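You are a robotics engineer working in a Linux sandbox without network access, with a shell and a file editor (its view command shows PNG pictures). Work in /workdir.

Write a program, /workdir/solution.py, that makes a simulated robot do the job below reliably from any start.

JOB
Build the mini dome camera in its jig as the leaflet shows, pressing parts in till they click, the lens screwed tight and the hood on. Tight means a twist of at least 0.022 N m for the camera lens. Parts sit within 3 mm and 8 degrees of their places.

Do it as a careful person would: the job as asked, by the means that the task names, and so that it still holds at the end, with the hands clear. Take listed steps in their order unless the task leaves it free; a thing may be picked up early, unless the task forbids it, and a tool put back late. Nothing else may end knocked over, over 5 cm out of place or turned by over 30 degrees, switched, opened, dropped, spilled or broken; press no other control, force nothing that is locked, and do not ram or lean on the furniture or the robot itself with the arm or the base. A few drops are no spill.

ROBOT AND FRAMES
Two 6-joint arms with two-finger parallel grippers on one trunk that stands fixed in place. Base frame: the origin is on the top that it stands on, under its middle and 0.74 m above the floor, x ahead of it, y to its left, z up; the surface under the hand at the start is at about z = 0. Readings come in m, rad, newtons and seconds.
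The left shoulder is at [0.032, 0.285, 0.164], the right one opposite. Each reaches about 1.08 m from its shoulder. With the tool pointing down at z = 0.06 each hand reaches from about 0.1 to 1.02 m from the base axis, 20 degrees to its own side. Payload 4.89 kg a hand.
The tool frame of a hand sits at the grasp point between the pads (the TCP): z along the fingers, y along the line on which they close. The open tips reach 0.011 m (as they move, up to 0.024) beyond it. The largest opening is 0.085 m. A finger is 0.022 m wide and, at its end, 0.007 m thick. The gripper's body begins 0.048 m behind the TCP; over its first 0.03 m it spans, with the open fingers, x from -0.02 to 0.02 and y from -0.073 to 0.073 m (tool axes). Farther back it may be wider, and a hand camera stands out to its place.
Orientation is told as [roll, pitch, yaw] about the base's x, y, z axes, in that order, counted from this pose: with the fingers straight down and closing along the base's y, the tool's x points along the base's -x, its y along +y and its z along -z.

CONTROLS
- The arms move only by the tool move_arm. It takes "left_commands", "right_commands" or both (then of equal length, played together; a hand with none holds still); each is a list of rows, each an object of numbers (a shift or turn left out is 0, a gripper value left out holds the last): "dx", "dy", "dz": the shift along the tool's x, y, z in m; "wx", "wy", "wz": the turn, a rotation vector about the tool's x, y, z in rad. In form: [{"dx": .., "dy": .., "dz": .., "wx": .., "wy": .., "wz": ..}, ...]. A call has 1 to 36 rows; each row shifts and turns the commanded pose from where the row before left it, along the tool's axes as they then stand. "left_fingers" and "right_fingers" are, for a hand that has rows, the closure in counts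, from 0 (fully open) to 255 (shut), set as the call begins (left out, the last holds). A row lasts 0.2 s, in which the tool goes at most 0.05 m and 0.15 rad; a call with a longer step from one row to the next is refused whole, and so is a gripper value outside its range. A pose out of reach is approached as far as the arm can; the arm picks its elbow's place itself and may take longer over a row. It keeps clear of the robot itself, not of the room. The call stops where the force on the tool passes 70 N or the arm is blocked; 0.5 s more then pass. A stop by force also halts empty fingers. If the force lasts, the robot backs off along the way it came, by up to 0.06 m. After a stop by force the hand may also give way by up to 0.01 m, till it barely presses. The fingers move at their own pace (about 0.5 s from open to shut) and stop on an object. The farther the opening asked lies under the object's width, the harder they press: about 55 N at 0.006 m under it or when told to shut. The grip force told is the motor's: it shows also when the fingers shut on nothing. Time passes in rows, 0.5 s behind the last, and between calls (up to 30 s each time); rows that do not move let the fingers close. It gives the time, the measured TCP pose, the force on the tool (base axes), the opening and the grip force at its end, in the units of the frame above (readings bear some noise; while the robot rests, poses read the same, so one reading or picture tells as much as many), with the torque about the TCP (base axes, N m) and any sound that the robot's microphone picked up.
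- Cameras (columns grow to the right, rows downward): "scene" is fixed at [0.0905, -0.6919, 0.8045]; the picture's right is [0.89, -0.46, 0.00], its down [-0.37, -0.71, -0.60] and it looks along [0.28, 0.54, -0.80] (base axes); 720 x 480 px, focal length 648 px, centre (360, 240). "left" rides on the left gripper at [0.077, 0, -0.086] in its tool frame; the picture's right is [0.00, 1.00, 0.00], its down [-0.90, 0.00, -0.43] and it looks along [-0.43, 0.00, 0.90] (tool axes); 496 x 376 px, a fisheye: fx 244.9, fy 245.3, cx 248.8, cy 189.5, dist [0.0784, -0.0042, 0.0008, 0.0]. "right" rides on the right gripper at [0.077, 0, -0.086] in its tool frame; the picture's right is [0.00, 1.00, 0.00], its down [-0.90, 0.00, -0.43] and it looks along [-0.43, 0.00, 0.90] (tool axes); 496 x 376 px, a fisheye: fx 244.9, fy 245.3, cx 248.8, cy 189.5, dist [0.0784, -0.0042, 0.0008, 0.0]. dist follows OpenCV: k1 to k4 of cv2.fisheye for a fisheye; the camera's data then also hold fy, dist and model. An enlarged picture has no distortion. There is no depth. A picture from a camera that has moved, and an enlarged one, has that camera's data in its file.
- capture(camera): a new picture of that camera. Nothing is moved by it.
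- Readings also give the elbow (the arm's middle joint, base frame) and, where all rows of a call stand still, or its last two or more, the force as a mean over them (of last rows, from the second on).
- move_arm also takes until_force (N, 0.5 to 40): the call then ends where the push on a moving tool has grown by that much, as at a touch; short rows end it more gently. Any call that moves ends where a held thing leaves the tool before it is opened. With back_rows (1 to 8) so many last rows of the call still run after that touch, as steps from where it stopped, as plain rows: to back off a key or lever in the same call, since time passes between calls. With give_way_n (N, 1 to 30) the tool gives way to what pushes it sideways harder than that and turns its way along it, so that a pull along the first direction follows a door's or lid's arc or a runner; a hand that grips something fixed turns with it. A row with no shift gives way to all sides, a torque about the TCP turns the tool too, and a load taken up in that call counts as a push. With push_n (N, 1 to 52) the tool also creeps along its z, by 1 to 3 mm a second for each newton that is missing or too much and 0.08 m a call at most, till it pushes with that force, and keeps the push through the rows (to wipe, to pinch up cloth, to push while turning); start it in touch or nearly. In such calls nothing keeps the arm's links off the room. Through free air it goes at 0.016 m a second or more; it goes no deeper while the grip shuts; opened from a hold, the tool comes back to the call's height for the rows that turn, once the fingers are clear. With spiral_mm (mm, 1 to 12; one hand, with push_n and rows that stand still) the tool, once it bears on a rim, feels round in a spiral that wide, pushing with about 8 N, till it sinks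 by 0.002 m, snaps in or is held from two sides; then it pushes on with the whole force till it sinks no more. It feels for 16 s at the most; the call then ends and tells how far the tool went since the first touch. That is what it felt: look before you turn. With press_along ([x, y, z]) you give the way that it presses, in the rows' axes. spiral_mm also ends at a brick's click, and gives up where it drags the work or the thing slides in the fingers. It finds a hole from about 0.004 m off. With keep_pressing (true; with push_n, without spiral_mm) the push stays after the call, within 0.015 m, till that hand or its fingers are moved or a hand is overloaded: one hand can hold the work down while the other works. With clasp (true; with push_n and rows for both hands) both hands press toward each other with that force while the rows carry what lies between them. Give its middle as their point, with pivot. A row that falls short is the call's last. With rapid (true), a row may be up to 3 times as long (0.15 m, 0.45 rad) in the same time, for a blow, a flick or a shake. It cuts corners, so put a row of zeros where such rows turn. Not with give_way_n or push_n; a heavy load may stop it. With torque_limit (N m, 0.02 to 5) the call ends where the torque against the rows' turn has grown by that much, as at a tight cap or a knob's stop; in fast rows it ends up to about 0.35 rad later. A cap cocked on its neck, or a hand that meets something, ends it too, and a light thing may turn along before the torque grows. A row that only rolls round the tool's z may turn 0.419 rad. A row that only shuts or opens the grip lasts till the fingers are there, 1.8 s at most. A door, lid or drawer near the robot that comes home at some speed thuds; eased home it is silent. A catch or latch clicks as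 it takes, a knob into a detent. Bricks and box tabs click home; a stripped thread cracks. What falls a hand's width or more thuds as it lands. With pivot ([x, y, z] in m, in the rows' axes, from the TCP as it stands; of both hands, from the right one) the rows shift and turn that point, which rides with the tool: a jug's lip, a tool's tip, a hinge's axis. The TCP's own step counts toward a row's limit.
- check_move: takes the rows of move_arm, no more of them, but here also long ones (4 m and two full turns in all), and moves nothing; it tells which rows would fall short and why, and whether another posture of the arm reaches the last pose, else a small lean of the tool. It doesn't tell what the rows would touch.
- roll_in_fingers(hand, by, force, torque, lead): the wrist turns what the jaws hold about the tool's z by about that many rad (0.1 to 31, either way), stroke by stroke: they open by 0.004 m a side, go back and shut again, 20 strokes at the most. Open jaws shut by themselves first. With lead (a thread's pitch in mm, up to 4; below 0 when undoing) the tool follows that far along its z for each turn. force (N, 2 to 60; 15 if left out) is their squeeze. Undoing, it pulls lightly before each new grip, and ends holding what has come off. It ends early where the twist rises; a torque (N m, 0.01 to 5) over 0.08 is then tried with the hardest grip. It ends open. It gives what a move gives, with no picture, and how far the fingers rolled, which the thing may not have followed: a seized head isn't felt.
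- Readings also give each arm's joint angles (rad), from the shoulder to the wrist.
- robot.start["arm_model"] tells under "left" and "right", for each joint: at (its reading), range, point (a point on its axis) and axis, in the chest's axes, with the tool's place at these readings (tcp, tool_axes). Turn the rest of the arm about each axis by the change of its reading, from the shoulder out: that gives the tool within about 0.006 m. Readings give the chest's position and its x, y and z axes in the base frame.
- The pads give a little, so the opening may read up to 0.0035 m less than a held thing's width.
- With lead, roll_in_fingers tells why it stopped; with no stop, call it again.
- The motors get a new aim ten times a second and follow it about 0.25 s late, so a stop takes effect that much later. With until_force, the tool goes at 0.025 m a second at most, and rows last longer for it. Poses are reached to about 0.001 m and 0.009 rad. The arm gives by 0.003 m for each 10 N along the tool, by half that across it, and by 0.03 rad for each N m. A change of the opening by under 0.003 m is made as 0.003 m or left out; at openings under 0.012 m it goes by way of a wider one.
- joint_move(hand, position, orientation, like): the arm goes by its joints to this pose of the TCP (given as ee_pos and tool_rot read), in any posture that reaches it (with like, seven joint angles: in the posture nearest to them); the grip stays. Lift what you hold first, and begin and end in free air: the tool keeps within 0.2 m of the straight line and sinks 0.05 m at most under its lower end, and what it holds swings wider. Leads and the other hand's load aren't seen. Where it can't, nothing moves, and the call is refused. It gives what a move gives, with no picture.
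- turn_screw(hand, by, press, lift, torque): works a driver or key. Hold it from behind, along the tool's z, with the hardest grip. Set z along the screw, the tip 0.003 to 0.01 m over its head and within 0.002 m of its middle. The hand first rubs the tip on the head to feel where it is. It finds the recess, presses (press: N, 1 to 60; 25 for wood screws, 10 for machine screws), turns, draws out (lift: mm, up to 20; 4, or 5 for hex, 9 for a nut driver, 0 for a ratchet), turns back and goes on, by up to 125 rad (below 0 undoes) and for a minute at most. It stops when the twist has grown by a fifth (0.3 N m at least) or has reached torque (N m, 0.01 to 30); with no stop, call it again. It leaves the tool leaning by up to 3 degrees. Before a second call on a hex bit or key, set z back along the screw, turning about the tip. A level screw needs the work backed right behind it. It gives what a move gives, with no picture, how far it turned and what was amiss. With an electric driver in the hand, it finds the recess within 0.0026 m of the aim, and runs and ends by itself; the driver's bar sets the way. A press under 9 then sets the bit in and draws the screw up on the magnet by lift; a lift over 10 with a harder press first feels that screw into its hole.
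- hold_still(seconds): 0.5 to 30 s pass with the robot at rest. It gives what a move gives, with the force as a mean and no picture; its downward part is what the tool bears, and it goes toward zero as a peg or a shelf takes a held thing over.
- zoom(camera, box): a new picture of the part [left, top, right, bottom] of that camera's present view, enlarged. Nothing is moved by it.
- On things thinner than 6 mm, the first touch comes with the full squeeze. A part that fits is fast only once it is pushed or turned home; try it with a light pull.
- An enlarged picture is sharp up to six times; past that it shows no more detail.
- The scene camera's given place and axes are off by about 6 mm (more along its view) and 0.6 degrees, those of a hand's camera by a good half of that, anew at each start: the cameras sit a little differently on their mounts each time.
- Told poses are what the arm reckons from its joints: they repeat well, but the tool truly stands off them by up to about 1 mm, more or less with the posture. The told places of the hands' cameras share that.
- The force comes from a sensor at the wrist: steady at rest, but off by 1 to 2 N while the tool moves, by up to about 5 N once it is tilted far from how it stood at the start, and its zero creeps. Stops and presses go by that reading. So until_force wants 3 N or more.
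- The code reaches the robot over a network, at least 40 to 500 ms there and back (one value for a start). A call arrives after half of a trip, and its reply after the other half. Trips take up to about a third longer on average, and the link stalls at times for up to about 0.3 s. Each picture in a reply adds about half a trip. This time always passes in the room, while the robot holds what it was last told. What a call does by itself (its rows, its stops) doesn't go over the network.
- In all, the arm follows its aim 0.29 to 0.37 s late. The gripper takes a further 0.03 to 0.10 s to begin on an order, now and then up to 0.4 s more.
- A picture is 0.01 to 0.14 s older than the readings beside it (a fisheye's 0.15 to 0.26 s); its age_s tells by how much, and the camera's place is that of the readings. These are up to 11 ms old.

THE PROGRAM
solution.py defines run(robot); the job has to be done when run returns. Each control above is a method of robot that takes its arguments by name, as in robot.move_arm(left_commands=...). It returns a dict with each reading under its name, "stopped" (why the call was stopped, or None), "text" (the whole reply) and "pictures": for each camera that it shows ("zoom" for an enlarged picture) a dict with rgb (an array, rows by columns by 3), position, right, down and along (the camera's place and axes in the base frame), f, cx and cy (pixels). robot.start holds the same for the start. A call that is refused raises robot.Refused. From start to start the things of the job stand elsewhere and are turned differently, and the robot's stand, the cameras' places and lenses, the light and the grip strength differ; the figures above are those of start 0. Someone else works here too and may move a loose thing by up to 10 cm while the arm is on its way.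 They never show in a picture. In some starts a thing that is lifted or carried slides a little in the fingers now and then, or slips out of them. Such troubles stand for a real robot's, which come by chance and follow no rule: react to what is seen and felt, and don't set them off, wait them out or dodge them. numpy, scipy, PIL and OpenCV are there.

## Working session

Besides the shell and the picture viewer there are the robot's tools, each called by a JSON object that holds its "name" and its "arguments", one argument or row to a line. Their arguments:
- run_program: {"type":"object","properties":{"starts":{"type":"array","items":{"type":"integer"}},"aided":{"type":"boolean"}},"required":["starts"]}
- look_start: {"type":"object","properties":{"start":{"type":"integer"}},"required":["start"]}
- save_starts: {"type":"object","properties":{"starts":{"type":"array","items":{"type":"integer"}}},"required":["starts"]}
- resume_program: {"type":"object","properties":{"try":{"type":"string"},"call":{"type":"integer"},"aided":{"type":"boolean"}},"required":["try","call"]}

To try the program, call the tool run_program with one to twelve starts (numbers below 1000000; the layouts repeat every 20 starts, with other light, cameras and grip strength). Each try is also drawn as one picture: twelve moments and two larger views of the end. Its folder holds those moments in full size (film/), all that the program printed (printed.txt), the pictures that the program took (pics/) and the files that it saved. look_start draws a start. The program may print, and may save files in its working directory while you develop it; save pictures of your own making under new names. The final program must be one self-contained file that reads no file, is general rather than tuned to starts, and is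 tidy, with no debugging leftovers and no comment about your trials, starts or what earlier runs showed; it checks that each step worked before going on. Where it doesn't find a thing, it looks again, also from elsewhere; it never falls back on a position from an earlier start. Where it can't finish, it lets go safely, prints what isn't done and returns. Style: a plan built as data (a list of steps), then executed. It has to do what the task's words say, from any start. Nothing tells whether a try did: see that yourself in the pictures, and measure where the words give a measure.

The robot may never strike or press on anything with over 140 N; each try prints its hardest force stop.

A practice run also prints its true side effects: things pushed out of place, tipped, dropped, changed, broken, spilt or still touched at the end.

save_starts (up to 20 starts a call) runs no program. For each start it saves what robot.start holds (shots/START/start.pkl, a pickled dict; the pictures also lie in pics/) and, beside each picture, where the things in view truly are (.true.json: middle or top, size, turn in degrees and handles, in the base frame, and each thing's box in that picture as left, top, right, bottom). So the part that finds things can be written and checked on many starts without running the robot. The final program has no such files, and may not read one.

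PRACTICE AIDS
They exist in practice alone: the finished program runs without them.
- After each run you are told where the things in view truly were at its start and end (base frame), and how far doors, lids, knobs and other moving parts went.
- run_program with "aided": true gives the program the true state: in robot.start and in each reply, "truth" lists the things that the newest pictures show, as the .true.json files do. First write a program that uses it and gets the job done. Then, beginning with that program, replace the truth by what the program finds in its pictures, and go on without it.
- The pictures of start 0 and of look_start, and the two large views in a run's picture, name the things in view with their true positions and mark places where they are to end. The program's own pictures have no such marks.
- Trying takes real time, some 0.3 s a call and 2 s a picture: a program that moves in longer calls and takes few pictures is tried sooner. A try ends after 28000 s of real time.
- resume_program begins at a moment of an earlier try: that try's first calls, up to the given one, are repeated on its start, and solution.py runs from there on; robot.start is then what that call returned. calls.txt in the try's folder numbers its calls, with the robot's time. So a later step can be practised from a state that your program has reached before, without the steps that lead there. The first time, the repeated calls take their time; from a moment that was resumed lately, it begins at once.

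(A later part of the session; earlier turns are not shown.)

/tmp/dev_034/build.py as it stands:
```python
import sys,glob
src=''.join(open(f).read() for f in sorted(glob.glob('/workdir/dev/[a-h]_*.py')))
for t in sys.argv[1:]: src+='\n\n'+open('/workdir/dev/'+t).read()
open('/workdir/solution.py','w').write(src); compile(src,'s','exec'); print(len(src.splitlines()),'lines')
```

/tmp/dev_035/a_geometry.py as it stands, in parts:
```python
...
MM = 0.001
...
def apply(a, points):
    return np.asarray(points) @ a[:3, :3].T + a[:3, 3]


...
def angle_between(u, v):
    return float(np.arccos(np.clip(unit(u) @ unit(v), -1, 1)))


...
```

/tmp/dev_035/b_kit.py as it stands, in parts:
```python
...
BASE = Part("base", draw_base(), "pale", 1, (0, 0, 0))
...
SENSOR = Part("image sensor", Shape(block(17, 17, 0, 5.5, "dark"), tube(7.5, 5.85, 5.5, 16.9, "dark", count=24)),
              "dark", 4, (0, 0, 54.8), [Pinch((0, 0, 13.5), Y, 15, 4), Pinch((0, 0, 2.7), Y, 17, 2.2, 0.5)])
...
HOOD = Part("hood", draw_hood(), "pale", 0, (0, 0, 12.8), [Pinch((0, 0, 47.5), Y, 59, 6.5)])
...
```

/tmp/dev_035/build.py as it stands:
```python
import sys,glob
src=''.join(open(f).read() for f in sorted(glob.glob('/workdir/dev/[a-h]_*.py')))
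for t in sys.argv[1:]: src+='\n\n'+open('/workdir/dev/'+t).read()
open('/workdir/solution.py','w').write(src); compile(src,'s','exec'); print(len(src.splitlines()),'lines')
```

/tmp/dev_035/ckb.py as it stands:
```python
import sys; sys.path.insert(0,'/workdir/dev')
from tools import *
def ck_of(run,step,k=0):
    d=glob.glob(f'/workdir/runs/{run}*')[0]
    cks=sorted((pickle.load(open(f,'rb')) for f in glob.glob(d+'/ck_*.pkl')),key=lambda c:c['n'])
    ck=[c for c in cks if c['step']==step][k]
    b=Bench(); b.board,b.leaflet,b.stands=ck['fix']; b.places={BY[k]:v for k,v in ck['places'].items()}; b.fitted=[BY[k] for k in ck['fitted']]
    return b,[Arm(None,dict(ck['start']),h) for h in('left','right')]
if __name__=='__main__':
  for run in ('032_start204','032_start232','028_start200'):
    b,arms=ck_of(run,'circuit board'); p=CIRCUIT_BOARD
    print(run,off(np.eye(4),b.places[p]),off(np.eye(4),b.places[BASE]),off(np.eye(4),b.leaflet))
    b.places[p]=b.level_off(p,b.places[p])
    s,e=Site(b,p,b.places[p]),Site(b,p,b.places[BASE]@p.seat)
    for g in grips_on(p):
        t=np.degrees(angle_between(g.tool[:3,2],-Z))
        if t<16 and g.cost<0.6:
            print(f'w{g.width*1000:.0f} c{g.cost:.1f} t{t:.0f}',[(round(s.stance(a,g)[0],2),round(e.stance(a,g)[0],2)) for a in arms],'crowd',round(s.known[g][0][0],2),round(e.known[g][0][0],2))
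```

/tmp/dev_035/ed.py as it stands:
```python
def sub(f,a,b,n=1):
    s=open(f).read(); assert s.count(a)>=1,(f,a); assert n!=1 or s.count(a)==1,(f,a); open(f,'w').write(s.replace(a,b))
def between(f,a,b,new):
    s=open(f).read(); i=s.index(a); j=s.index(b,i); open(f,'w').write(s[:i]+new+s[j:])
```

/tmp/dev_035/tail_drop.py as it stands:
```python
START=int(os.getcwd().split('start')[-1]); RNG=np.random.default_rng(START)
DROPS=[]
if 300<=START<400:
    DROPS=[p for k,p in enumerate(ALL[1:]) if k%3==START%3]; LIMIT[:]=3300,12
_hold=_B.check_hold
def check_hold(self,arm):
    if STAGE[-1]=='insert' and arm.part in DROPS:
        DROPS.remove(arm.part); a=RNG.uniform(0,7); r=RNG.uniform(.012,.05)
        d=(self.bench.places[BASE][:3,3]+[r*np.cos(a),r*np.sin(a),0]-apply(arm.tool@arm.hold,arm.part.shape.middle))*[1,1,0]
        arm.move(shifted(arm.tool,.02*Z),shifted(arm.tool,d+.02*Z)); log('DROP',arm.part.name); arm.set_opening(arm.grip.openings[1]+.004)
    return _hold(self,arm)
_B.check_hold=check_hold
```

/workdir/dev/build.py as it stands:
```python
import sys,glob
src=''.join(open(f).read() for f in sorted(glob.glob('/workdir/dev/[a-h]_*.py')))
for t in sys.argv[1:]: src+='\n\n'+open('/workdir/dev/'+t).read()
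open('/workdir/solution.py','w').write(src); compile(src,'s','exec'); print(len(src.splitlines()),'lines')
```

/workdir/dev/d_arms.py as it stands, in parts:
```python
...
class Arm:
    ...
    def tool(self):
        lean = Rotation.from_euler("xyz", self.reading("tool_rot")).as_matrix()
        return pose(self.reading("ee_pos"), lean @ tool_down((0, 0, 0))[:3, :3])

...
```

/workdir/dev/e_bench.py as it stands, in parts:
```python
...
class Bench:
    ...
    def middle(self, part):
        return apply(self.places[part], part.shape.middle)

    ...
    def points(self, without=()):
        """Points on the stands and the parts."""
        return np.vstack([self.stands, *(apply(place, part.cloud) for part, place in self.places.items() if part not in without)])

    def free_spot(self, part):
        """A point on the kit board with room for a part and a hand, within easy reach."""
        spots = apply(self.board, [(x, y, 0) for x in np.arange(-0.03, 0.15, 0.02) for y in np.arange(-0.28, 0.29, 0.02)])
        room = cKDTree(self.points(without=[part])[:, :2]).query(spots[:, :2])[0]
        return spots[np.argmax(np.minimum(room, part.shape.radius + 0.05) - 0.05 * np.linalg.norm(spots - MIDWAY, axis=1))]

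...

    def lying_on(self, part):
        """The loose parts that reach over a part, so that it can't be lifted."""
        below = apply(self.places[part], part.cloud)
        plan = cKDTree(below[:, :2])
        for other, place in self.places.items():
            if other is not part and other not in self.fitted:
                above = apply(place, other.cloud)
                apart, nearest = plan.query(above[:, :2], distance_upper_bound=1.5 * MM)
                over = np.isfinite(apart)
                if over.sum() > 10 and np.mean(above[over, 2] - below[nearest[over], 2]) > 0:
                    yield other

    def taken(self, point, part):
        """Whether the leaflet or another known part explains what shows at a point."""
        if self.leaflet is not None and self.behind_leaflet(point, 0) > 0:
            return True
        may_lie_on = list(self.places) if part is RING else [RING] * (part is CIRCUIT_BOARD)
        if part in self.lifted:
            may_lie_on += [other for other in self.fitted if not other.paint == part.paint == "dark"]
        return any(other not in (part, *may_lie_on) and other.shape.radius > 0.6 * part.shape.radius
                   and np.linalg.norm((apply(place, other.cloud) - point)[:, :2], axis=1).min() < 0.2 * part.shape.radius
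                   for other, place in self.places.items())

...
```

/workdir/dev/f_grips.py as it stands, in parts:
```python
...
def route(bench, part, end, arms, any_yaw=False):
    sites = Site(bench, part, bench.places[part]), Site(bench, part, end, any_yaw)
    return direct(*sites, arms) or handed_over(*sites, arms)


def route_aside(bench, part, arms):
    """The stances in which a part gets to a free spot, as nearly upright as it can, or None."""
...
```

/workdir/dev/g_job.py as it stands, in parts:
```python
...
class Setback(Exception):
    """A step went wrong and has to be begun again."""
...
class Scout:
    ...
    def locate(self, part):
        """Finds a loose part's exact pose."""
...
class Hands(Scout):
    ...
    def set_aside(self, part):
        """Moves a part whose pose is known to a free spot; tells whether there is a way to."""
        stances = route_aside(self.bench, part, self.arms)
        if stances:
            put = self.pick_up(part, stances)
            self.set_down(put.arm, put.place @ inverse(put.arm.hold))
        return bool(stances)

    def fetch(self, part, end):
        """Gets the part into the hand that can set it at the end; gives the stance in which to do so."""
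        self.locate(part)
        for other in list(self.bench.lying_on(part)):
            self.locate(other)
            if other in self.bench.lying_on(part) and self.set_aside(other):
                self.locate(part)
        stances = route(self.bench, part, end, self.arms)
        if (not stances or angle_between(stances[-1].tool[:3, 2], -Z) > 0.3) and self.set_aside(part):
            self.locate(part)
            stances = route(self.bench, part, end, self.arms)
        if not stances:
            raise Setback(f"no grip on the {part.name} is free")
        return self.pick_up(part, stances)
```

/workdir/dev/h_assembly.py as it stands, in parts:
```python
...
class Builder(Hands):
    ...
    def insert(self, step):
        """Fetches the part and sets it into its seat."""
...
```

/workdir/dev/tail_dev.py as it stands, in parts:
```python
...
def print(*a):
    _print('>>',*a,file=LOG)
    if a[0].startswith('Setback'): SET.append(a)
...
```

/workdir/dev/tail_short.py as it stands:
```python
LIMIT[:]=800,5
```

{"name": "run_program", "arguments": {
  "starts": [301,309,306,311,315,320],
  "aided": true
}}

```text
start 301: the program ran to its end; ended at 1127 s after 448 calls; force stops 0; side effects: none; picture: runs/040_start301/film.png
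truly, at the start (base frame, m): sealing ring middle [0.37, 0.265, 0.018], turned -90.0 degrees; infrared lamp ring middle [0.35, -0.2, 0.021], turned -90.0 degrees; dome liner middle [0.426, -0.344, 0.022], turned 57.0 degrees; round circuit board middle [0.407, 0.095, 0.021], turned 7.0 degrees; power module middle [0.463, 0.239, 0.009], turned 3.0 degrees; speaker middle [0.295, -0.176, 0.015], turned 162.0 degrees; microphone middle [0.295, 0.177, 0.012], turned -137.0 degrees; pan ring middle [0.434, -0.255, 0.024], turned 179.0 degrees; camera eyeball middle [0.264, -0.287, 0.022], turned 36.0 degrees; image sensor middle [0.377, -0.142, 0.017], turned 90.0 degrees; camera lens middle [0.438, -0.099, 0.016], turned 81.0 degrees; mini dome hood middle [0.39, -0.02, 0.047], turned -90.0 degrees; dome leaflet middle [0.57, -0.02, 0.133], turned -90.0 degrees; dome kit board middle [0.305, -0.02, 0.011], turned -90.0 degrees; mini dome base middle [0.252, -0.02, 0.024], turned -90.0 degrees
truly, at the end (base frame, m): sealing ring middle [0.245, -0.02, 0.02], turned -95.0 degrees; infrared lamp ring middle [0.35, -0.2, 0.021], turned -90.0 degrees; dome liner middle [0.426, -0.344, 0.022], turned 57.0 degrees; round circuit board middle [0.246, -0.02, 0.029], turned -90.0 degrees; power module middle [0.246, -0.054, 0.032], turned -90.0 degrees; speaker middle [0.246, 0.013, 0.03], turned 158.0 degrees; microphone middle [0.269, 0.004, 0.031], turned -139.0 degrees; pan ring middle [0.246, -0.02, 0.05], turned 90.0 degrees; camera eyeball middle [0.246, -0.02, 0.055], turned 90.0 degrees; image sensor middle [0.333, -0.04, 0.016], turned 9.0 degrees; camera lens middle [0.438, -0.099, 0.016], turned 81.0 degrees; mini dome hood middle [0.39, -0.02, 0.047], turned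 -90.0 degrees
Setback: the circuit board slipped out of the fingers. Setback: the fingers didn't get round the microphone. Setback: the power module slipped out of the fingers. Setback: the image sensor slipped out of the fingers. Setback: no grip on the image sensor is free. Setback: no grip on the image sensor is free. Setback: no grip on the image sensor is free. Setback: no grip on the image sensor is free. Setback: no grip on the image sensor is free. Setback: no grip on the image sensor is free. Setback: no grip on the image sensor is free. Not done: image sensor, lamp ring, lens, liner, hood fitted 7

start 309: the program ran to its end; ended at 2222 s after 828 calls; force stops 0; side effects: none; picture: runs/040_start309/film.png
truly, at the start (base frame, m): sealing ring middle [0.42, 0.265, 0.018], turned -90.0 degrees; infrared lamp ring middle [0.4, -0.2, 0.021], turned -90.0 degrees; dome liner middle [0.469, -0.267, 0.022], turned -173.0 degrees; round circuit board middle [0.42, 0.13, 0.025], turned -70.0 degrees; power module middle [0.493, 0.229, 0.011], turned 137.0 degrees; speaker middle [0.303, 0.323, 0.015], turned 125.0 degrees; microphone middle [0.323, 0.116, 0.012], turned -177.0 degrees; pan ring middle [0.345, -0.131, 0.024], turned -80.0 degrees; camera eyeball middle [0.451, -0.352, 0.022], turned 97.0 degrees; image sensor middle [0.4, -0.13, 0.017], turned -78.0 degrees; camera lens middle [0.441, -0.123, 0.016], turned -166.0 degrees; mini dome hood middle [0.44, -0.02, 0.047], turned -90.0 degrees; dome leaflet middle [0.623, -0.086, 0.133], turned -89.0 degrees; dome kit board middle [0.355, -0.02, 0.011], turned -90.0 degrees; mini dome base middle [0.302, -0.02, 0.024], turned -90.0 degrees
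truly, at the end (base frame, m): sealing ring middle [0.294, -0.02, 0.02], turned -125.0 degrees; infrared lamp ring middle [0.295, -0.02, 0.072], turned -31.0 degrees; dome liner middle [0.469, -0.267, 0.022], turned -173.0 degrees; round circuit board middle [0.295, -0.02, 0.029], turned -90.0 degrees; power module middle [0.294, -0.054, 0.032], turned 90.0 degrees; speaker middle [0.295, 0.013, 0.03], turned -11.0 degrees; microphone middle [0.318, 0.003, 0.031], turned -165.0 degrees; pan ring middle [0.295, -0.02, 0.05], turned -92.0 degrees; camera eyeball middle [0.295, -0.02, 0.055], turned -92.0 degrees; image sensor middle [0.295, -0.02, 0.072], turned -91.0 degrees; camera lens middle [-0.044, -0.238, 0.009], turned 155.0 degrees; mini dome hood middle [0.44, -0.02, 0.047], turned -90.0 degrees
Setback: the sealing ring slipped out of the fingers. Setback: the speaker slipped out of the fingers. Setback: the eyeball slipped out of the fingers. Setback: the lens slipped out of the fingers. Setback: no grip on the lens is free. Setback: no grip on the lens is free. Setback: no grip on the lens is free. Setback: the lens is nowhere to be seen. Setback: the lens is nowhere to be seen. Setback: the lens is nowhere to be seen. Setback: no grip on the lens is free. Not done: lens, liner, hood fitted 9

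start 306: the program ran to its end; ended at 2202 s after 950 calls; force stops 0; side effects: none; picture: runs/040_start306/film.png
truly, at the start (base frame, m): sealing ring middle [0.42, 0.112, 0.028], turned -90.0 degrees; infrared lamp ring middle [0.4, -0.35, 0.021], turned -90.0 degrees; dome liner middle [0.412, -0.507, 0.022], turned -91.0 degrees; round circuit board middle [0.401, 0.039, 0.025], turned -49.0 degrees; power module middle [0.278, 0.131, 0.011], turned 32.0 degrees; speaker middle [0.273, 0.051, 0.015], turned 64.0 degrees; microphone middle [0.384, 0.202, 0.004], turned 103.0 degrees; pan ring middle [0.305, -0.295, 0.024], turned -75.0 degrees; camera eyeball middle [0.346, -0.406, 0.022], turned -78.0 degrees; image sensor middle [0.456, -0.245, 0.017], turned -172.0 degrees; camera lens middle [0.491, -0.307, 0.016], turned -136.0 degrees; mini dome hood middle [0.456, -0.118, 0.047], turned 93.0 degrees; dome leaflet middle [0.62, -0.17, 0.133], turned -90.0 degrees; dome kit board middle [0.355, -0.17, 0.011], turned -90.0 degrees; mini dome base middle [0.302, -0.17, 0.024], turned -90.0 degrees; teal t-shirt middle [0.371, 0.514, 0.046], its own corners (two of the hem, then the upper outer ends) [[0.414, 0.612, 0.002], [0.395, 0.58, 0.001], [0.331, 0.61, 0.031], [0.346, 0.61, 0.004]], the middle of its top edge [0.35, 0.455, 0.079], 12% lying open
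truly, at the end (base frame, m): sealing ring middle [0.296, -0.17, 0.02], turned 168.0 degrees; infrared lamp ring middle [0.296, -0.17, 0.072], turned -155.0 degrees; dome liner middle [0.296, -0.169, 0.054], turned -133.0 degrees; round circuit board middle [0.296, -0.17, 0.029], turned -90.0 degrees; microphone middle [0.319, -0.146, 0.031], turned -45.0 degrees; pan ring middle [0.296, -0.17, 0.05], turned -96.0 degrees; camera eyeball middle [0.296, -0.17, 0.055], turned 84.0 degrees; image sensor middle [0.296, -0.17, 0.072], turned 175.0 degrees; camera lens middle [0.296, -0.17, 0.082], turned -39.0 degrees; mini dome hood middle [0.296, -0.17, 0.06], turned 89.0 degrees
Setback: the fingers didn't get round the sealing ring. Setback: the sealing ring slipped out of the fingers. Setback: the fingers didn't get round the microphone. Setback: the speaker slipped out of the fingers. Setback: the eyeball slipped out of the fingers. Setback: the lens slipped out of the fingers. fitted 12

start 311: the program ran to its end; ended at 1889 s after 902 calls; force stops 0; side effects: none; picture: runs/040_start311/film.png
truly, at the start (base frame, m): sealing ring middle [0.37, 0.165, 0.018], turned -90.0 degrees; infrared lamp ring middle [0.35, -0.3, 0.021], turned -90.0 degrees; dome liner middle [0.267, -0.242, 0.022], turned -7.0 degrees; round circuit board middle [0.418, -0.012, 0.015], turned 90.0 degrees; power module middle [0.446, 0.13, 0.011], turned -139.0 degrees; speaker middle [0.306, -0.021, 0.015], turned -117.0 degrees; microphone middle [0.453, 0.183, 0.012], turned 103.0 degrees; pan ring middle [0.343, -0.49, 0.022], turned 174.0 degrees; camera eyeball middle [0.223, -0.325, 0.022], turned 139.0 degrees; image sensor middle [0.365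, -0.232, 0.017], turned -78.0 degrees; camera lens middle [0.447, -0.22, 0.016], turned 49.0 degrees; mini dome hood middle [0.39, -0.12, 0.047], turned -90.0 degrees; dome leaflet middle [0.575, -0.131, 0.133], turned -91.0 degrees; dome kit board middle [0.305, -0.12, 0.011], turned -90.0 degrees; mini dome base middle [0.252, -0.12, 0.024], turned -90.0 degrees
truly, at the end (base frame, m): sealing ring middle [0.246, -0.121, 0.02], turned -96.0 degrees; infrared lamp ring middle [0.246, -0.119, 0.072], turned -172.0 degrees; dome liner middle [0.246, -0.12, 0.054], turned 50.0 degrees; round circuit board middle [0.246, -0.12, 0.029], turned -89.0 degrees; power module middle [0.246, -0.154, 0.032], turned 91.0 degrees; speaker middle [0.245, -0.087, 0.03], turned -119.0 degrees; microphone middle [0.269, -0.096, 0.031], turned -135.0 degrees; pan ring middle [0.246, -0.12, 0.05], turned -89.0 degrees; camera eyeball middle [0.246, -0.12, 0.055], turned 90.0 degrees; image sensor middle [0.246, -0.12, 0.072], turned -90.0 degrees; camera lens middle [0.246, -0.12, 0.082], turned 45.0 degrees; mini dome hood middle [0.246, -0.12, 0.06], turned -136.0 degrees
Setback: the microphone slipped out of the fingers. Setback: the pan ring slipped out of the fingers. Setback: the fingers didn't get round the eyeball. Setback: the lamp ring slipped out of the fingers. Setback: the hood slipped out of the fingers. fitted 12

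start 315: the program ran to its end; ended at 2155 s after 869 calls; force stops 0; side effects: none; picture: runs/040_start315/film.png
truly, at the start (base frame, m): sealing ring middle [0.37, 0.265, 0.018], turned -90.0 degrees; infrared lamp ring middle [0.35, -0.2, 0.021], turned -90.0 degrees; dome liner middle [0.397, -0.299, 0.022], turned 44.0 degrees; round circuit board middle [0.406, 0.182, 0.02], turned 0.0 degrees; power module middle [0.245, 0.192, 0.011], turned 116.0 degrees; speaker middle [0.211, 0.288, 0.015], turned 156.0 degrees; microphone middle [0.448, 0.284, 0.012], turned 134.0 degrees; pan ring middle [0.297, -0.131, 0.024], turned 45.0 degrees; camera eyeball middle [0.286, -0.29, 0.022], turned -156.0 degrees; image sensor middle [0.439, -0.195, 0.017], turned -5.0 degrees; camera lens middle [0.387, -0.117, 0.016], turned -159.0 degrees; mini dome hood middle [0.39, -0.02, 0.047], turned -90.0 degrees; dome leaflet middle [0.57, -0.02, 0.133], turned -90.0 degrees; teal t-shirt middle [0.321, 0.664, 0.046], its own corners (two of the hem, then the upper outer ends) [[0.364, 0.762, 0.002], [0.345, 0.73, 0.001], [0.281, 0.76, 0.031], [0.296, 0.76, 0.004]], the middle of its top edge [0.3, 0.605, 0.079], 12% lying open; dome kit board middle [0.305, -0.02, 0.011], turned -90.0 degrees; mini dome base middle [0.252, -0.02, 0.024], turned -90.0 degrees
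truly, at the end (base frame, m): sealing ring middle [0.245, -0.019, 0.02], turned 8.0 degrees; infrared lamp ring middle [0.245, -0.019, 0.072], turned -36.0 degrees; dome liner middle [0.246, -0.019, 0.054], turned 91.0 degrees; round circuit board middle [0.245, -0.019, 0.029], turned -92.0 degrees; power module middle [0.244, -0.053, 0.032], turned 87.0 degrees; microphone middle [0.27, 0.003, 0.031], turned -166.0 degrees; pan ring middle [0.245, -0.019, 0.05], turned 85.0 degrees; camera eyeball middle [0.245, -0.019, 0.055], turned 85.0 degrees; camera lens middle [0.245, -0.02, 0.082], turned 137.0 degrees; mini dome hood middle [0.245, -0.019, 0.06], turned -98.0 degrees
Setback: the sealing ring slipped out of the fingers. Setback: the speaker slipped out of the fingers. Setback: the eyeball slipped out of the fingers. Setback: the lens slipped out of the fingers. fitted 12

start 320: the program ran to its end; ended at 1265 s after 500 calls; force stops 0; side effects: none; picture: runs/040_start320/film.png
truly, at the start (base frame, m): sealing ring middle [0.37, 0.165, 0.018], turned -90.0 degrees; infrared lamp ring middle [0.35, -0.3, 0.021], turned -90.0 degrees; dome liner middle [0.207, -0.402, 0.022], turned -11.0 degrees; round circuit board middle [0.37, 0.03, 0.025], turned -70.0 degrees; power module middle [0.286, 0.027, 0.011], turned -129.0 degrees; speaker middle [0.446, 0.152, 0.015], turned -68.0 degrees; pan ring middle [0.276, -0.233, 0.024], turned 28.0 degrees; camera eyeball middle [0.331, -0.401, 0.022], turned -95.0 degrees; image sensor middle [0.407, -0.239, 0.017], turned 89.0 degrees; camera lens middle [0.439, -0.205, 0.016], turned 151.0 degrees; mini dome hood middle [0.39, -0.12, 0.047], turned -90.0 degrees; dome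 leaflet middle [0.574, -0.106, 0.133], turned -89.0 degrees
truly, at the end (base frame, m): sealing ring middle [0.244, -0.12, 0.02], turned -118.0 degrees; infrared lamp ring middle [0.027, -0.091, 0.003], turned 146.0 degrees; dome liner middle [0.207, -0.402, 0.022], turned -11.0 degrees; round circuit board middle [0.245, -0.12, 0.029], turned -90.0 degrees; power module middle [0.245, -0.154, 0.032], turned 91.0 degrees; speaker middle [0.245, -0.087, 0.03], turned -109.0 degrees; pan ring middle [0.245, -0.12, 0.05], turned 90.0 degrees; camera eyeball middle [0.245, -0.12, 0.055], turned 90.0 degrees; image sensor middle [0.245, -0.12, 0.072], turned 90.0 degrees; camera lens middle [0.439, -0.205, 0.016], turned 151.0 degrees; mini dome hood middle [0.39, -0.12, 0.047], turned -90.0 degrees
Setback: the microphone slipped out of the fingers. Setback: the fingers didn't get round the speaker. Setback: the pan ring slipped out of the fingers. Setback: the lamp ring slipped out of the fingers. Setback: the left arm didn't get through. Setback: the left arm didn't get through. Setback: the left arm didn't get through. Setback: the fingers didn't get round the lamp ring. Setback: the left arm didn't get through. Setback: the fingers didn't get round the lamp ring. Setback: the fingers didn't get round the lamp ring. Not done: lamp ring, lens, liner, hood fitted 8
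```

```bash
cd /workdir/dev; export OMP_NUM_THREADS=1 OPENBLAS_NUM_THREADS=1; python3 build.py; cd ..; awk '/DROP lamp/{f=1} f' runs/040_start320/log.txt | grep -v look | grep -v '^CHECK\|^INSERT' | cut -c1-190 | sed -n 8,75p
```

```text
1858 lines
  #417 1027s move r 18  p[500.6, -359.7, 598.7] F[-0.5, 0.2, 0.9] Tz0.0 w85.2 g0 
  #418 1033s move l 28 fingers=0 p[62.5, -52.7, 168.5] F[0.0, -1.1, 0.5] Tz0.0 w84.8 g0 
>> Setback: the left arm didn't get through.
SEARCH lamp ring
  #419 1036s move l 8 fingers=0 p[118.5, 4.8, 248.8] F[-0.5, -1.0, 0.4] Tz-0.05 w84.8 g0 
  #421 1038s move l 12 fingers=0 p[17.4, -37.1, 249.0] F[0.7, -1.0, -0.1] Tz-0.02 w84.8 g0 
>> Setback: the left arm didn't get through.
SEARCH lamp ring
  #422 1044s move l 24 fingers=0 p[419.3, 500.6, 360.2] F[-0.8, -0.9, 0.6] Tz-0.07 w84.8 g0 
  #425 1048s move l 10 fingers=0 p[420.1, 300.3, 360.6] F[-0.5, -0.1, 0.3] Tz-0.01 w84.8 g0 
  #428 1052s move l 10 fingers=0 p[420.5, 99.7, 359.7] F[-0.6, -0.3, 0.8] Tz-0.03 w84.8 g0 
  #431 1057s move l 15  p[499.6, 359.0, 601.1] F[-0.1, -1.3, 0.3] Tz-0.02 w84.8 g0 
  #432 1061s move r 14 fingers=0 p[420.6, -549.3, 360.3] F[0.1, 1.7, -0.3] Tz0.11 w85.2 g0 
  #435 1065s move r 11 fingers=0 p[418.7, -320.3, 360.8] F[0.3, 1.0, -0.4] Tz0.07 w85.2 g0 
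  #438 1069s move r 11 fingers=0 p[419.3, -99.6, 359.4] F[0.3, 0.7, -0.5] Tz0.07 w85.2 g0 
IDENTIFY lamp ring
  #441 1074s move r 15  p[502.1, -359.1, 600.9] F[-0.2, 0.3, 0.8] Tz0.0 w85.2 g0 
  #442 1081s move l 27 fingers=0 p[29.6, -64.6, 115.7] F[0.1, -1.5, 0.8] Tz-0.01 w84.8 g0 
  #444 1083s move l 15 fingers=0 p[25.2, -67.6, 125.7] F[0.1, -1.0, 0.2] Tz-0.01 w84.8 g0 
>> Setback: the left arm didn't get through.
SEARCH lamp ring
  #445 1086s move l 11 fingers=0 p[122.8, 4.4, 249.5] F[-0.5, -1.0, -0.1] Tz-0.06 w84.8 g0 
  #447 1092s move l 20 fingers=0 p[162.0, -90.3, 248.4] F[-0.6, -0.6, -0.1] Tz-0.06 w84.8 g0 
IDENTIFY lamp ring
  #449 1097s move l 19 fingers=0 p[55.4, -90.0, 114.9] F[0.0, -1.1, 0.4] Tz-0.05 w84.8 g0 
  #451 1104s move l 28 fingers=0 p[45.9, -109.6, 114.3] F[-0.1, -1.0, 1.0] Tz-0.03 w84.8 g0 
   fit lamp ring ([25.9, -89.6, 2.8], [-0.0, 0.0, 1.0]) 0.76 truth ([25.0, -90.0, 3.0], 146.0, 0)
TAKE lamp ring right w32 c0.6 tilt0
  #453 1113s move l 32  p[499.4, 360.3, 600.7] F[-0.3, -1.2, 0.4] Tz0.0 w84.8 g0 
  #454 1119s move r 25 fingers=135 p[25.4, -88.7, 110.0] F[-0.3, -0.2, 1.1] Tz0.01 w39.9 g0 
   take match lamp ring [-0.4, -0.6, 0.0] [-0.0, -0.0, 1.1] 0.76
  #456 1124s move r 21 until_force=8 p[26.1, -90.5, 41.6] F[-0.6, -0.4, 1.0] Tz0.03 w39.9 g0 
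  #457 1125s move r 9 until_force=8 p[26.1, -90.4, 41.7] F[-0.4, 0.0, 1.0] Tz0.03 w39.9 g0 
  #458 1126s move r 9 until_force=8 p[26.1, -90.4, 41.7] F[-0.4, 0.0, 1.2] Tz0.02 w39.9 g0 
  #459 1128s move r 9 until_force=8 p[26.1, -90.4, 41.7] F[-0.1, 0.1, 0.9] Tz0.03 w39.9 g0 
  #460 1129s move r 7 until_force=6 p[26.1, -90.4, 41.7] F[-0.4, -0.1, 1.0] Tz0.04 w39.9 g0 
  #461 1131s move r 3 fingers=135 p[26.1, -90.4, 41.7] F[-0.3, -0.2, 0.8] Tz0.03 w39.9 g0 
  #462 1132s move r 4  p[26.5, -90.4, 105.9] F[-0.4, -0.2, 0.6] Tz-0.02 w39.9 g0 
>> Setback: the fingers didn't get round the lamp ring.
IDENTIFY lamp ring
  #463 1138s move r 25  p[500.2, -359.3, 599.9] F[-0.6, 0.2, 0.6] Tz-0.01 w39.9 g0 
  #464 1145s move l 27 fingers=0 p[54.9, -91.0, 115.9] F[-0.3, -0.7, 0.5] Tz-0.03 w84.8 g0 
  #466 1152s move l 28 fingers=0 p[46.2, -110.1, 115.2] F[-0.4, -1.0, 0.9] Tz-0.03 w84.8 g0 
   fit lamp ring ([25.8, -89.6, 2.9], [-0.0, -0.0, 1.0]) 0.74 truth ([25.0, -90.0, 3.0], 146.0, 0)
TAKE lamp ring left w32 c0.6 tilt0
  #468 1158s move l 27 fingers=135 p[29.5, -92.5, 122.9] F[0.2, -1.2, 0.5] Tz-0.01 w39.9 g0 
>> Setback: the left arm didn't get through.
IDENTIFY lamp ring
  #469 1161s move l 10 fingers=0 p[54.0, -89.7, 115.2] F[-0.5, -1.1, 0.9] Tz-0.04 w85.2 g0 
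  #471 1168s move l 28 fingers=0 p[46.3, -109.7, 114.4] F[0.3, -1.6, 1.1] Tz-0.02 w85.2 g0 
   fit lamp ring ([25.9, -89.4, 3.0], [-0.01, 0.0, 1.0]) 0.74 truth ([25.0, -90.0, 3.0], 146.0, 0)
TAKE lamp ring right w32 c0.6 tilt0
  #473 1177s move l 32  p[501.9, 358.9, 599.3] F[-0.1, -1.4, 0.3] Tz0.0 w85.2 g0 
  #474 1183s move r 25 fingers=135 p[24.5, -90.1, 111.0] F[-0.5, 0.0, 0.6] Tz0.02 w39.9 g0 
   take match lamp ring [-0.1, -0.5, 0.0] [-0.0, 0.0, -0.3] 0.76
  #476 1188s move r 21 until_force=8 p[25.5, -91.2, 34.5] F[-0.5, 0.3, 0.9] Tz0.02 w39.9 g0 
  #477 1191s move r 9 until_force=8 p[26.2, -89.9, 36.0] F[-0.5, 0.2, 0.7] Tz0.0 w39.9 g0 
  #478 1194s move r 9 until_force=8 p[26.0, -89.5, 35.7] F[-0.6, -0.1, 0.7] Tz0.01 w39.9 g0 
  #479 1196s move r 9 until_force=8 p[25.8, -89.7, 35.6] F[-0.6, 0.2, 0.8] Tz0.0 w39.9 g0 
  #480 1199s move r 6 until_force=6 p[25.7, -90.1, 26.0] F[-0.3, 0.1, 1.1] Tz0.0 w39.9 g0 
  #481 1201s move r 3 fingers=169 p[26.1, -90.2, 28.3] F[-0.7, -0.8, 7.7] Tz0.02 w29.2 g1 
  #482 1202s move r 3 fingers=179 p[25.9, -89.9, 28.8] F[0.7, -1.0, 8.9] Tz0.0 w25.7 g2 
  #483 1204s move r 3 fingers=189 p[25.6, -90.1, 29.9] F[-0.2, 0.3, 1.4] Tz-0.01 w20.1 g0 || stopped in row 3 (right hand): the held thing left the tool
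  #484 1206s move r 3 fingers=135 p[25.6, -90.0, 29.8] F[-0.2, 0.2, 0.7] Tz-0.01 w40.5 g0 
  #485 1208s move r 4  p[25.6, -90.0, 93.9] F[-0.5, 0.2, 0.4] Tz-0.02 w40.5 g0 
>> Setback: the fingers didn't get round the lamp ring.
IDENTIFY lamp ring
  #486 1214s move r 26  p[500.1, -359.2, 599.0] F[-0.8, 0.5, 0.6] Tz-0.01 w40.5 g0 
```

```bash
cd /workdir/dev; export OMP_NUM_THREADS=1 OPENBLAS_NUM_THREADS=1; cat > e.py <<'E'
from ed import *
between('e_bench.py','    def lying_on(self','    def taken(self','''    def neighbours(self, part):
        """The loose parts that lie close to a part, the nearest first."""
        plan = cKDTree(apply(self.places[part], part.cloud)[:, :2])
        gaps = {other: plan.query(apply(place, other.cloud)[:, :2], distance_upper_bound=0.06)[0].min()
                for other, place in self.places.items() if other not in (part, *self.fitted)}
        return sorted((other for other in gaps if gaps[other] < np.inf), key=gaps.get)

    def lying_on(self, part):
        """The loose parts that reach over a part, so that it can't be lifted."""
        below = apply(self.places[part], part.cloud)
        plan = cKDTree(below[:, :2])
        for other in self.neighbours(part):
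            above = apply(self.places[other], other.cloud)
            apart, nearest = plan.query(above[:, :2], distance_upper_bound=1.5 * MM)
            over = np.isfinite(apart)
            if over.sum() > 10 and np.mean(above[over, 2] - below[nearest[over], 2]) > 0:
                yield other

''')
sub('g_job.py','''    def fetch(self, part, end):''','''    def make_room(self, part):
        """Sets aside the nearest of a part's neighbours that can be moved."""
        for other in self.bench.neighbours(part):
            self.locate(other)
            if self.set_aside(other):
                break

    def fetch(self, part, end):''')
sub('g_job.py','''        if not stances:
            raise Setback(f"no grip''','''        if not stances:
            self.make_room(part)
            raise Setback(f"no grip''')
E
python3 e.py; cat > /tmp/t5.py <<'E'
import sys; sys.path.insert(0,'/workdir/dev')
from ckb import *
import time
f=lambda r: r and [f'{x.arm.side} w{x.grip.width*1000:.0f} c{x.grip.cost:.1f} tilt{np.degrees(angle_between(x.tool[:3,2],-Z)):.0f}' for x in r]
b,arms=ck_of('040_start301','image sensor',-1); p=SENSOR
t=time.time(); print([o.name for o in b.neighbours(p)],round(time.time()-t,2),b.places[p][:3,2].round(2))
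r=route_aside(b,HOOD,arms); print(f(r),r[-1].place[:3,3]); b.places[HOOD]=r[-1].place
print(f(route(b,p,b.places[BASE]@p.seat,arms)), f(route_aside(b,p,arms)))
for run in ('040_start301','040_start306','040_start309','040_start311','040_start315','040_start320','037_start316','037_start303'):
    b,arms=ck_of(run,'circuit board'); s=b.free_spot(HOOD); print(run,round(cKDTree(b.points(without=[HOOD])[:,:2]).query(s[:2])[0],3),round(float(np.linalg.norm((s-b.middle(HOOD))[:2])),3),end='; ')
E
python3 /tmp/t5.py; grep -n 'CHECKPOINT image' ../runs/040_start301/log.txt | head -3; grep 'fit image' ../runs/040_start301/log.txt | tail -2
```

```text
['hood'] 0.01 [-0.17  0.98 -0.09]
['left w59 c0.1 tilt1', 'left w59 c0.1 tilt0'] [0.35521828 0.0391815  0.0080001 ]
['right w17 c1.0 tilt2', 'right w17 c1.0 tilt49', 'left w15 c0.1 tilt49', 'left w15 c0.1 tilt0'] ['right w17 c1.0 tilt2', 'right w17 c1.0 tilt49', 'left w15 c0.1 tilt49', 'left w15 c0.1 tilt0']
040_start301 0.069 0.026; 040_start306 0.075 0.034; 040_start309 0.069 0.026; 040_start311 0.068 0.025; 040_start315 0.076 0.045; 040_start320 0.068 0.043; 037_start316 0.076 0.043; 037_start303 0.068 0.026; 539:CHECKPOINT image sensor 397
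565:CHECKPOINT image sensor 415
579:CHECKPOINT image sensor 423
   fit image sensor ([333.2, -39.0, 15.7], [-0.17, 0.98, -0.08]) 0.67 truth ([333.0, -40.0, 16.0], 9.0, 95)
   fit image sensor ([333.3, -38.7, 15.6], [-0.16, 0.98, -0.07]) 0.68 truth ([333.0, -40.0, 16.0], 9.0, 95)
```

```bash
cd /workdir/dev; export OMP_NUM_THREADS=1 OPENBLAS_NUM_THREADS=1; echo "DROPS[:]=[LINER]; RNG.uniform(size=6); LIMIT[:]=1700,6" > tail_short.py; python3 build.py tail_dev.py tail_drop.py tail_short.py; echo /workdir/runs/040_start301/ck_423.pkl > resume.txt
```

```text
2012 lines
```

{"name": "resume_program", "arguments": {
  "try": "040_start301",
  "call": 423,
  "aided": true
}}

```text
start 301: the program ran to its end; ended at 1702 s after 355 calls; force stops 0; side effects: md lens is still touched; picture: runs/041_start301/film.png
truly, at the start (base frame, m): sealing ring middle [0.37, 0.265, 0.018], turned -90.0 degrees; infrared lamp ring middle [0.35, -0.2, 0.021], turned -90.0 degrees; dome liner middle [0.426, -0.344, 0.022], turned 57.0 degrees; round circuit board middle [0.407, 0.095, 0.021], turned 7.0 degrees; power module middle [0.463, 0.239, 0.009], turned 3.0 degrees; speaker middle [0.295, -0.176, 0.015], turned 162.0 degrees; microphone middle [0.295, 0.177, 0.012], turned -137.0 degrees; pan ring middle [0.434, -0.255, 0.024], turned 179.0 degrees; camera eyeball middle [0.264, -0.287, 0.022], turned 36.0 degrees; image sensor middle [0.377, -0.142, 0.017], turned 90.0 degrees; camera lens middle [0.438, -0.099, 0.016], turned 81.0 degrees; mini dome hood middle [0.39, -0.02, 0.047], turned -90.0 degrees; dome leaflet middle [0.57, -0.02, 0.133], turned -90.0 degrees; dome kit board middle [0.305, -0.02, 0.011], turned -90.0 degrees; mini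 dome base middle [0.252, -0.02, 0.024], turned -90.0 degrees
truly, at the end (base frame, m): sealing ring middle [0.245, -0.02, 0.02], turned -102.0 degrees; infrared lamp ring middle [0.246, -0.02, 0.072], turned 173.0 degrees; dome liner middle [0.426, -0.344, 0.022], turned 57.0 degrees; round circuit board middle [0.246, -0.02, 0.029], turned -97.0 degrees; power module middle [0.242, -0.054, 0.032], turned -96.0 degrees; speaker middle [0.25, 0.013, 0.03], turned 152.0 degrees; microphone middle [0.272, 0.001, 0.031], turned -146.0 degrees; pan ring middle [0.246, -0.02, 0.05], turned 83.0 degrees; camera eyeball middle [0.246, -0.02, 0.055], turned 83.0 degrees; image sensor middle [0.246, -0.02, 0.072], turned -7.0 degrees; camera lens middle [0.246, -0.02, 0.083], turned -98.0 degrees; mini dome hood middle [0.355, 0.04, 0.047], turned -98.0 degrees; mini dome base middle [0.253, -0.021, 0.024], turned -96.0 degrees; dome kit board middle [0.305, -0.02, 0.011], turned -90.0 degrees; dome leaflet middle [0.57, -0.02, 0.133], turned -90.0 degrees
WATCHDOG
Setback: no grip on the image sensor is free. fitted 10
```

```bash
cd /workdir/dev; export OMP_NUM_THREADS=1 OPENBLAS_NUM_THREADS=1; python3 build.py; cd ..; grep -E 'TRUE|check_base' runs/041_start301/log.txt | cut -c1-140; awk '/^SCREW/{f=1} f' runs/041_start301/log.txt | grep -v look | sed -n '24,60p' | cut -c1-130; grep heard runs/041_start301/log.txt | cut -c1-200
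```

```text
1872 lines
   check_base [0.1, -0.0, -0.0] [-0.0, 0.0, 0.2]
   TRUE image sensor ([246.0, -20.0, 72.0], 0.0, 0) base ([253.0, -20.0, 24.0], -89.0, 0)
   check_base [-0.0, 0.2, -0.0] [-0.0, -0.0, -0.1]
   TRUE lamp ring ([246.0, -20.0, 72.0], -180.0, 0) base ([253.0, -20.0, 24.0], -89.0, 0)
   check_base [0.1, -0.3, -0.0] [-0.0, 0.0, -0.0]
   check_base [-0.1, 0.4, -0.0] [-0.0, 0.0, 0.1]
  #555 1315s hold r 0 seconds=0.5 p[246.7, -19.1, 107.2] F[0.3, 0.5, 0.0] Tz-0.02 w25.6 g0 
  #556 1318s move r 9 until_force=8 p[245.7, -19.6, 106.1] F[-0.2, 0.7, 0.3] Tz-0.03 w25.6 g0 
  #557 1319s move r 3 until_force=6 p[245.5, -19.9, 104.1] F[-0.3, 0.3, 0.4] Tz-0.01 w25.6 g0 
  #558 1321s move r 3 fingers=211 p[245.7, -19.9, 104.2] F[0.0, 0.5, 0.6] Tz-0.01 w16.8 g16 
  #559 1323s move r 3  p[245.7, -19.9, 104.2] F[-0.1, 0.7, 0.9] Tz0.0 w16.8 g17 
  #560 1324s move r 3  p[245.6, -19.9, 104.2] F[0.1, 0.8, 0.7] Tz-0.02 w16.8 g17 
  #561 1326s move r 3  p[245.6, -19.9, 104.2] F[0.2, 0.8, 0.3] Tz-0.03 w16.8 g16 
  #562 1327s move r 3  p[245.6, -19.9, 104.2] F[0.1, 0.3, 0.3] Tz-0.02 w16.8 g17 
  #563 1328s move r 3  p[245.5, -19.8, 104.2] F[-0.1, 0.3, 0.4] Tz0.0 w16.8 g16 
  #564 1330s move r 3  p[245.5, -19.8, 104.2] F[0.3, 0.5, 0.5] Tz-0.01 w16.8 g17 
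  #565 1331s move r 3  p[245.4, -19.9, 104.2] F[0.2, 0.3, 0.6] Tz-0.01 w16.8 g16 
  #566 1333s move r 3  p[245.4, -19.9, 104.3] F[0.3, 0.6, 0.2] Tz-0.05 w16.8 g16 
  #567 1335s move r 3  p[245.4, -19.9, 104.5] F[0.4, 0.5, 0.6] Tz-0.03 w16.8 g16 
  #568 1336s move r 3  p[245.7, -20.0, 104.6] F[0.2, 0.5, 0.6] Tz0.0 w16.8 g17 
  #569 1338s move r 3  p[245.7, -20.0, 104.7] F[0.2, 0.4, 0.2] Tz0.01 w16.8 g16 
  #570 1339s move r 3  p[245.7, -20.0, 104.8] F[0.3, 0.7, 0.4] Tz-0.02 w16.8 g16 
  #571 1340s move r 3  p[245.6, -19.8, 104.9] F[0.3, 0.5, 0.1] Tz-0.02 w16.8 g16 
  #572 1342s move r 3  p[245.6, -19.8, 105.1] F[0.3, 0.6, 0.5] Tz-0.01 w16.8 g17 
  #573 1343s move r 3  p[245.1, -19.7, 105.2] F[0.1, 0.5, 0.3] Tz-0.02 w16.8 g16 
  #574 1345s move r 3  p[245.1, -19.7, 105.3] F[0.5, 0.3, 0.6] Tz-0.02 w16.8 g16 
  #575 1346s move r 3  p[245.5, -20.3, 105.6] F[-0.5, 2.0, 0.2] Tz-0.04 w16.8 g17 
  #576 1348s move r 3  p[245.5, -20.1, 104.7] F[0.2, 0.6, 0.3] Tz-0.02 w16.8 g16 
  #577 1350s move r 3 fingers=180 p[245.6, -19.8, 104.7] F[0.4, 0.5, 0.1] Tz-0.03 w24.8 g0 
  #578 1354s move r 14  p[246.0, -20.1, 107.8] F[0.0, 0.7, 0.3] Tz-0.02 w24.8 g0 
  #579 1356s move r 9 until_force=8 p[245.2, -19.1, 106.4] F[0.5, 0.5, 0.5] Tz-0.01 w24.8 g0 
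  #580 1359s move r 9 until_force=8 p[245.6, -20.4, 106.1] F[0.5, 0.5, 0.3] Tz0.0 w24.8 g0 
  #581 1362s move r 9 until_force=8 p[245.8, -20.2, 106.2] F[0.0, 0.1, 0.6] Tz0.0 w24.8 g0 
  #582 1363s move r 3 until_force=6 p[245.2, -19.2, 104.8] F[0.1, 0.1, 0.2] Tz0.0 w24.8 g0 
  #583 1365s move r 3 fingers=211 p[245.3, -19.2, 104.9] F[0.4, 0.0, 0.5] Tz0.0 w16.8 g17 
  #584 1366s move r 3  p[245.4, -19.1, 104.8] F[-0.6, -0.7, 5.0] Tz-0.01 w16.8 g18 
  #585 1368s move r 3  p[245.5, -19.0, 104.7] F[-0.8, -1.0, 8.7] Tz-0.03 w16.8 g17 
  #586 1369s move r 3  p[245.5, -19.4, 104.8] F[0.9, 2.3, 7.9] Tz-0.01 w16.8 g18 
  #587 1370s move r 3  p[245.5, -19.1, 104.7] F[-0.8, 0.0, 8.6] Tz-0.03 w16.8 g18 
  #588 1372s move r 3  p[245.4, -19.2, 104.7] F[1.3, 0.9, 5.1] Tz-0.01 w16.8 g18 
  #589 1373s move r 3  p[245.5, -19.1, 104.6] F[0.4, 0.4, 7.9] Tz-0.03 w16.8 g17 
  #590 1375s move r 3  p[245.7, -19.1, 104.7] F[-1.4, -0.7, 8.8] Tz-0.02 w16.8 g18 
  #591 1376s move r 3  p[245.7, -19.2, 104.7] F[1.3, 1.1, 5.3] Tz-0.03 w16.8 g17 
  #478 1174s move l 5 until_force=4 p[244.9, -20.1, 97.7] F[0.4, 0.3, 0.0] Tz0.0 w14.4 g59 || heard: snap | stopped in row 4 (left hand): touch
```

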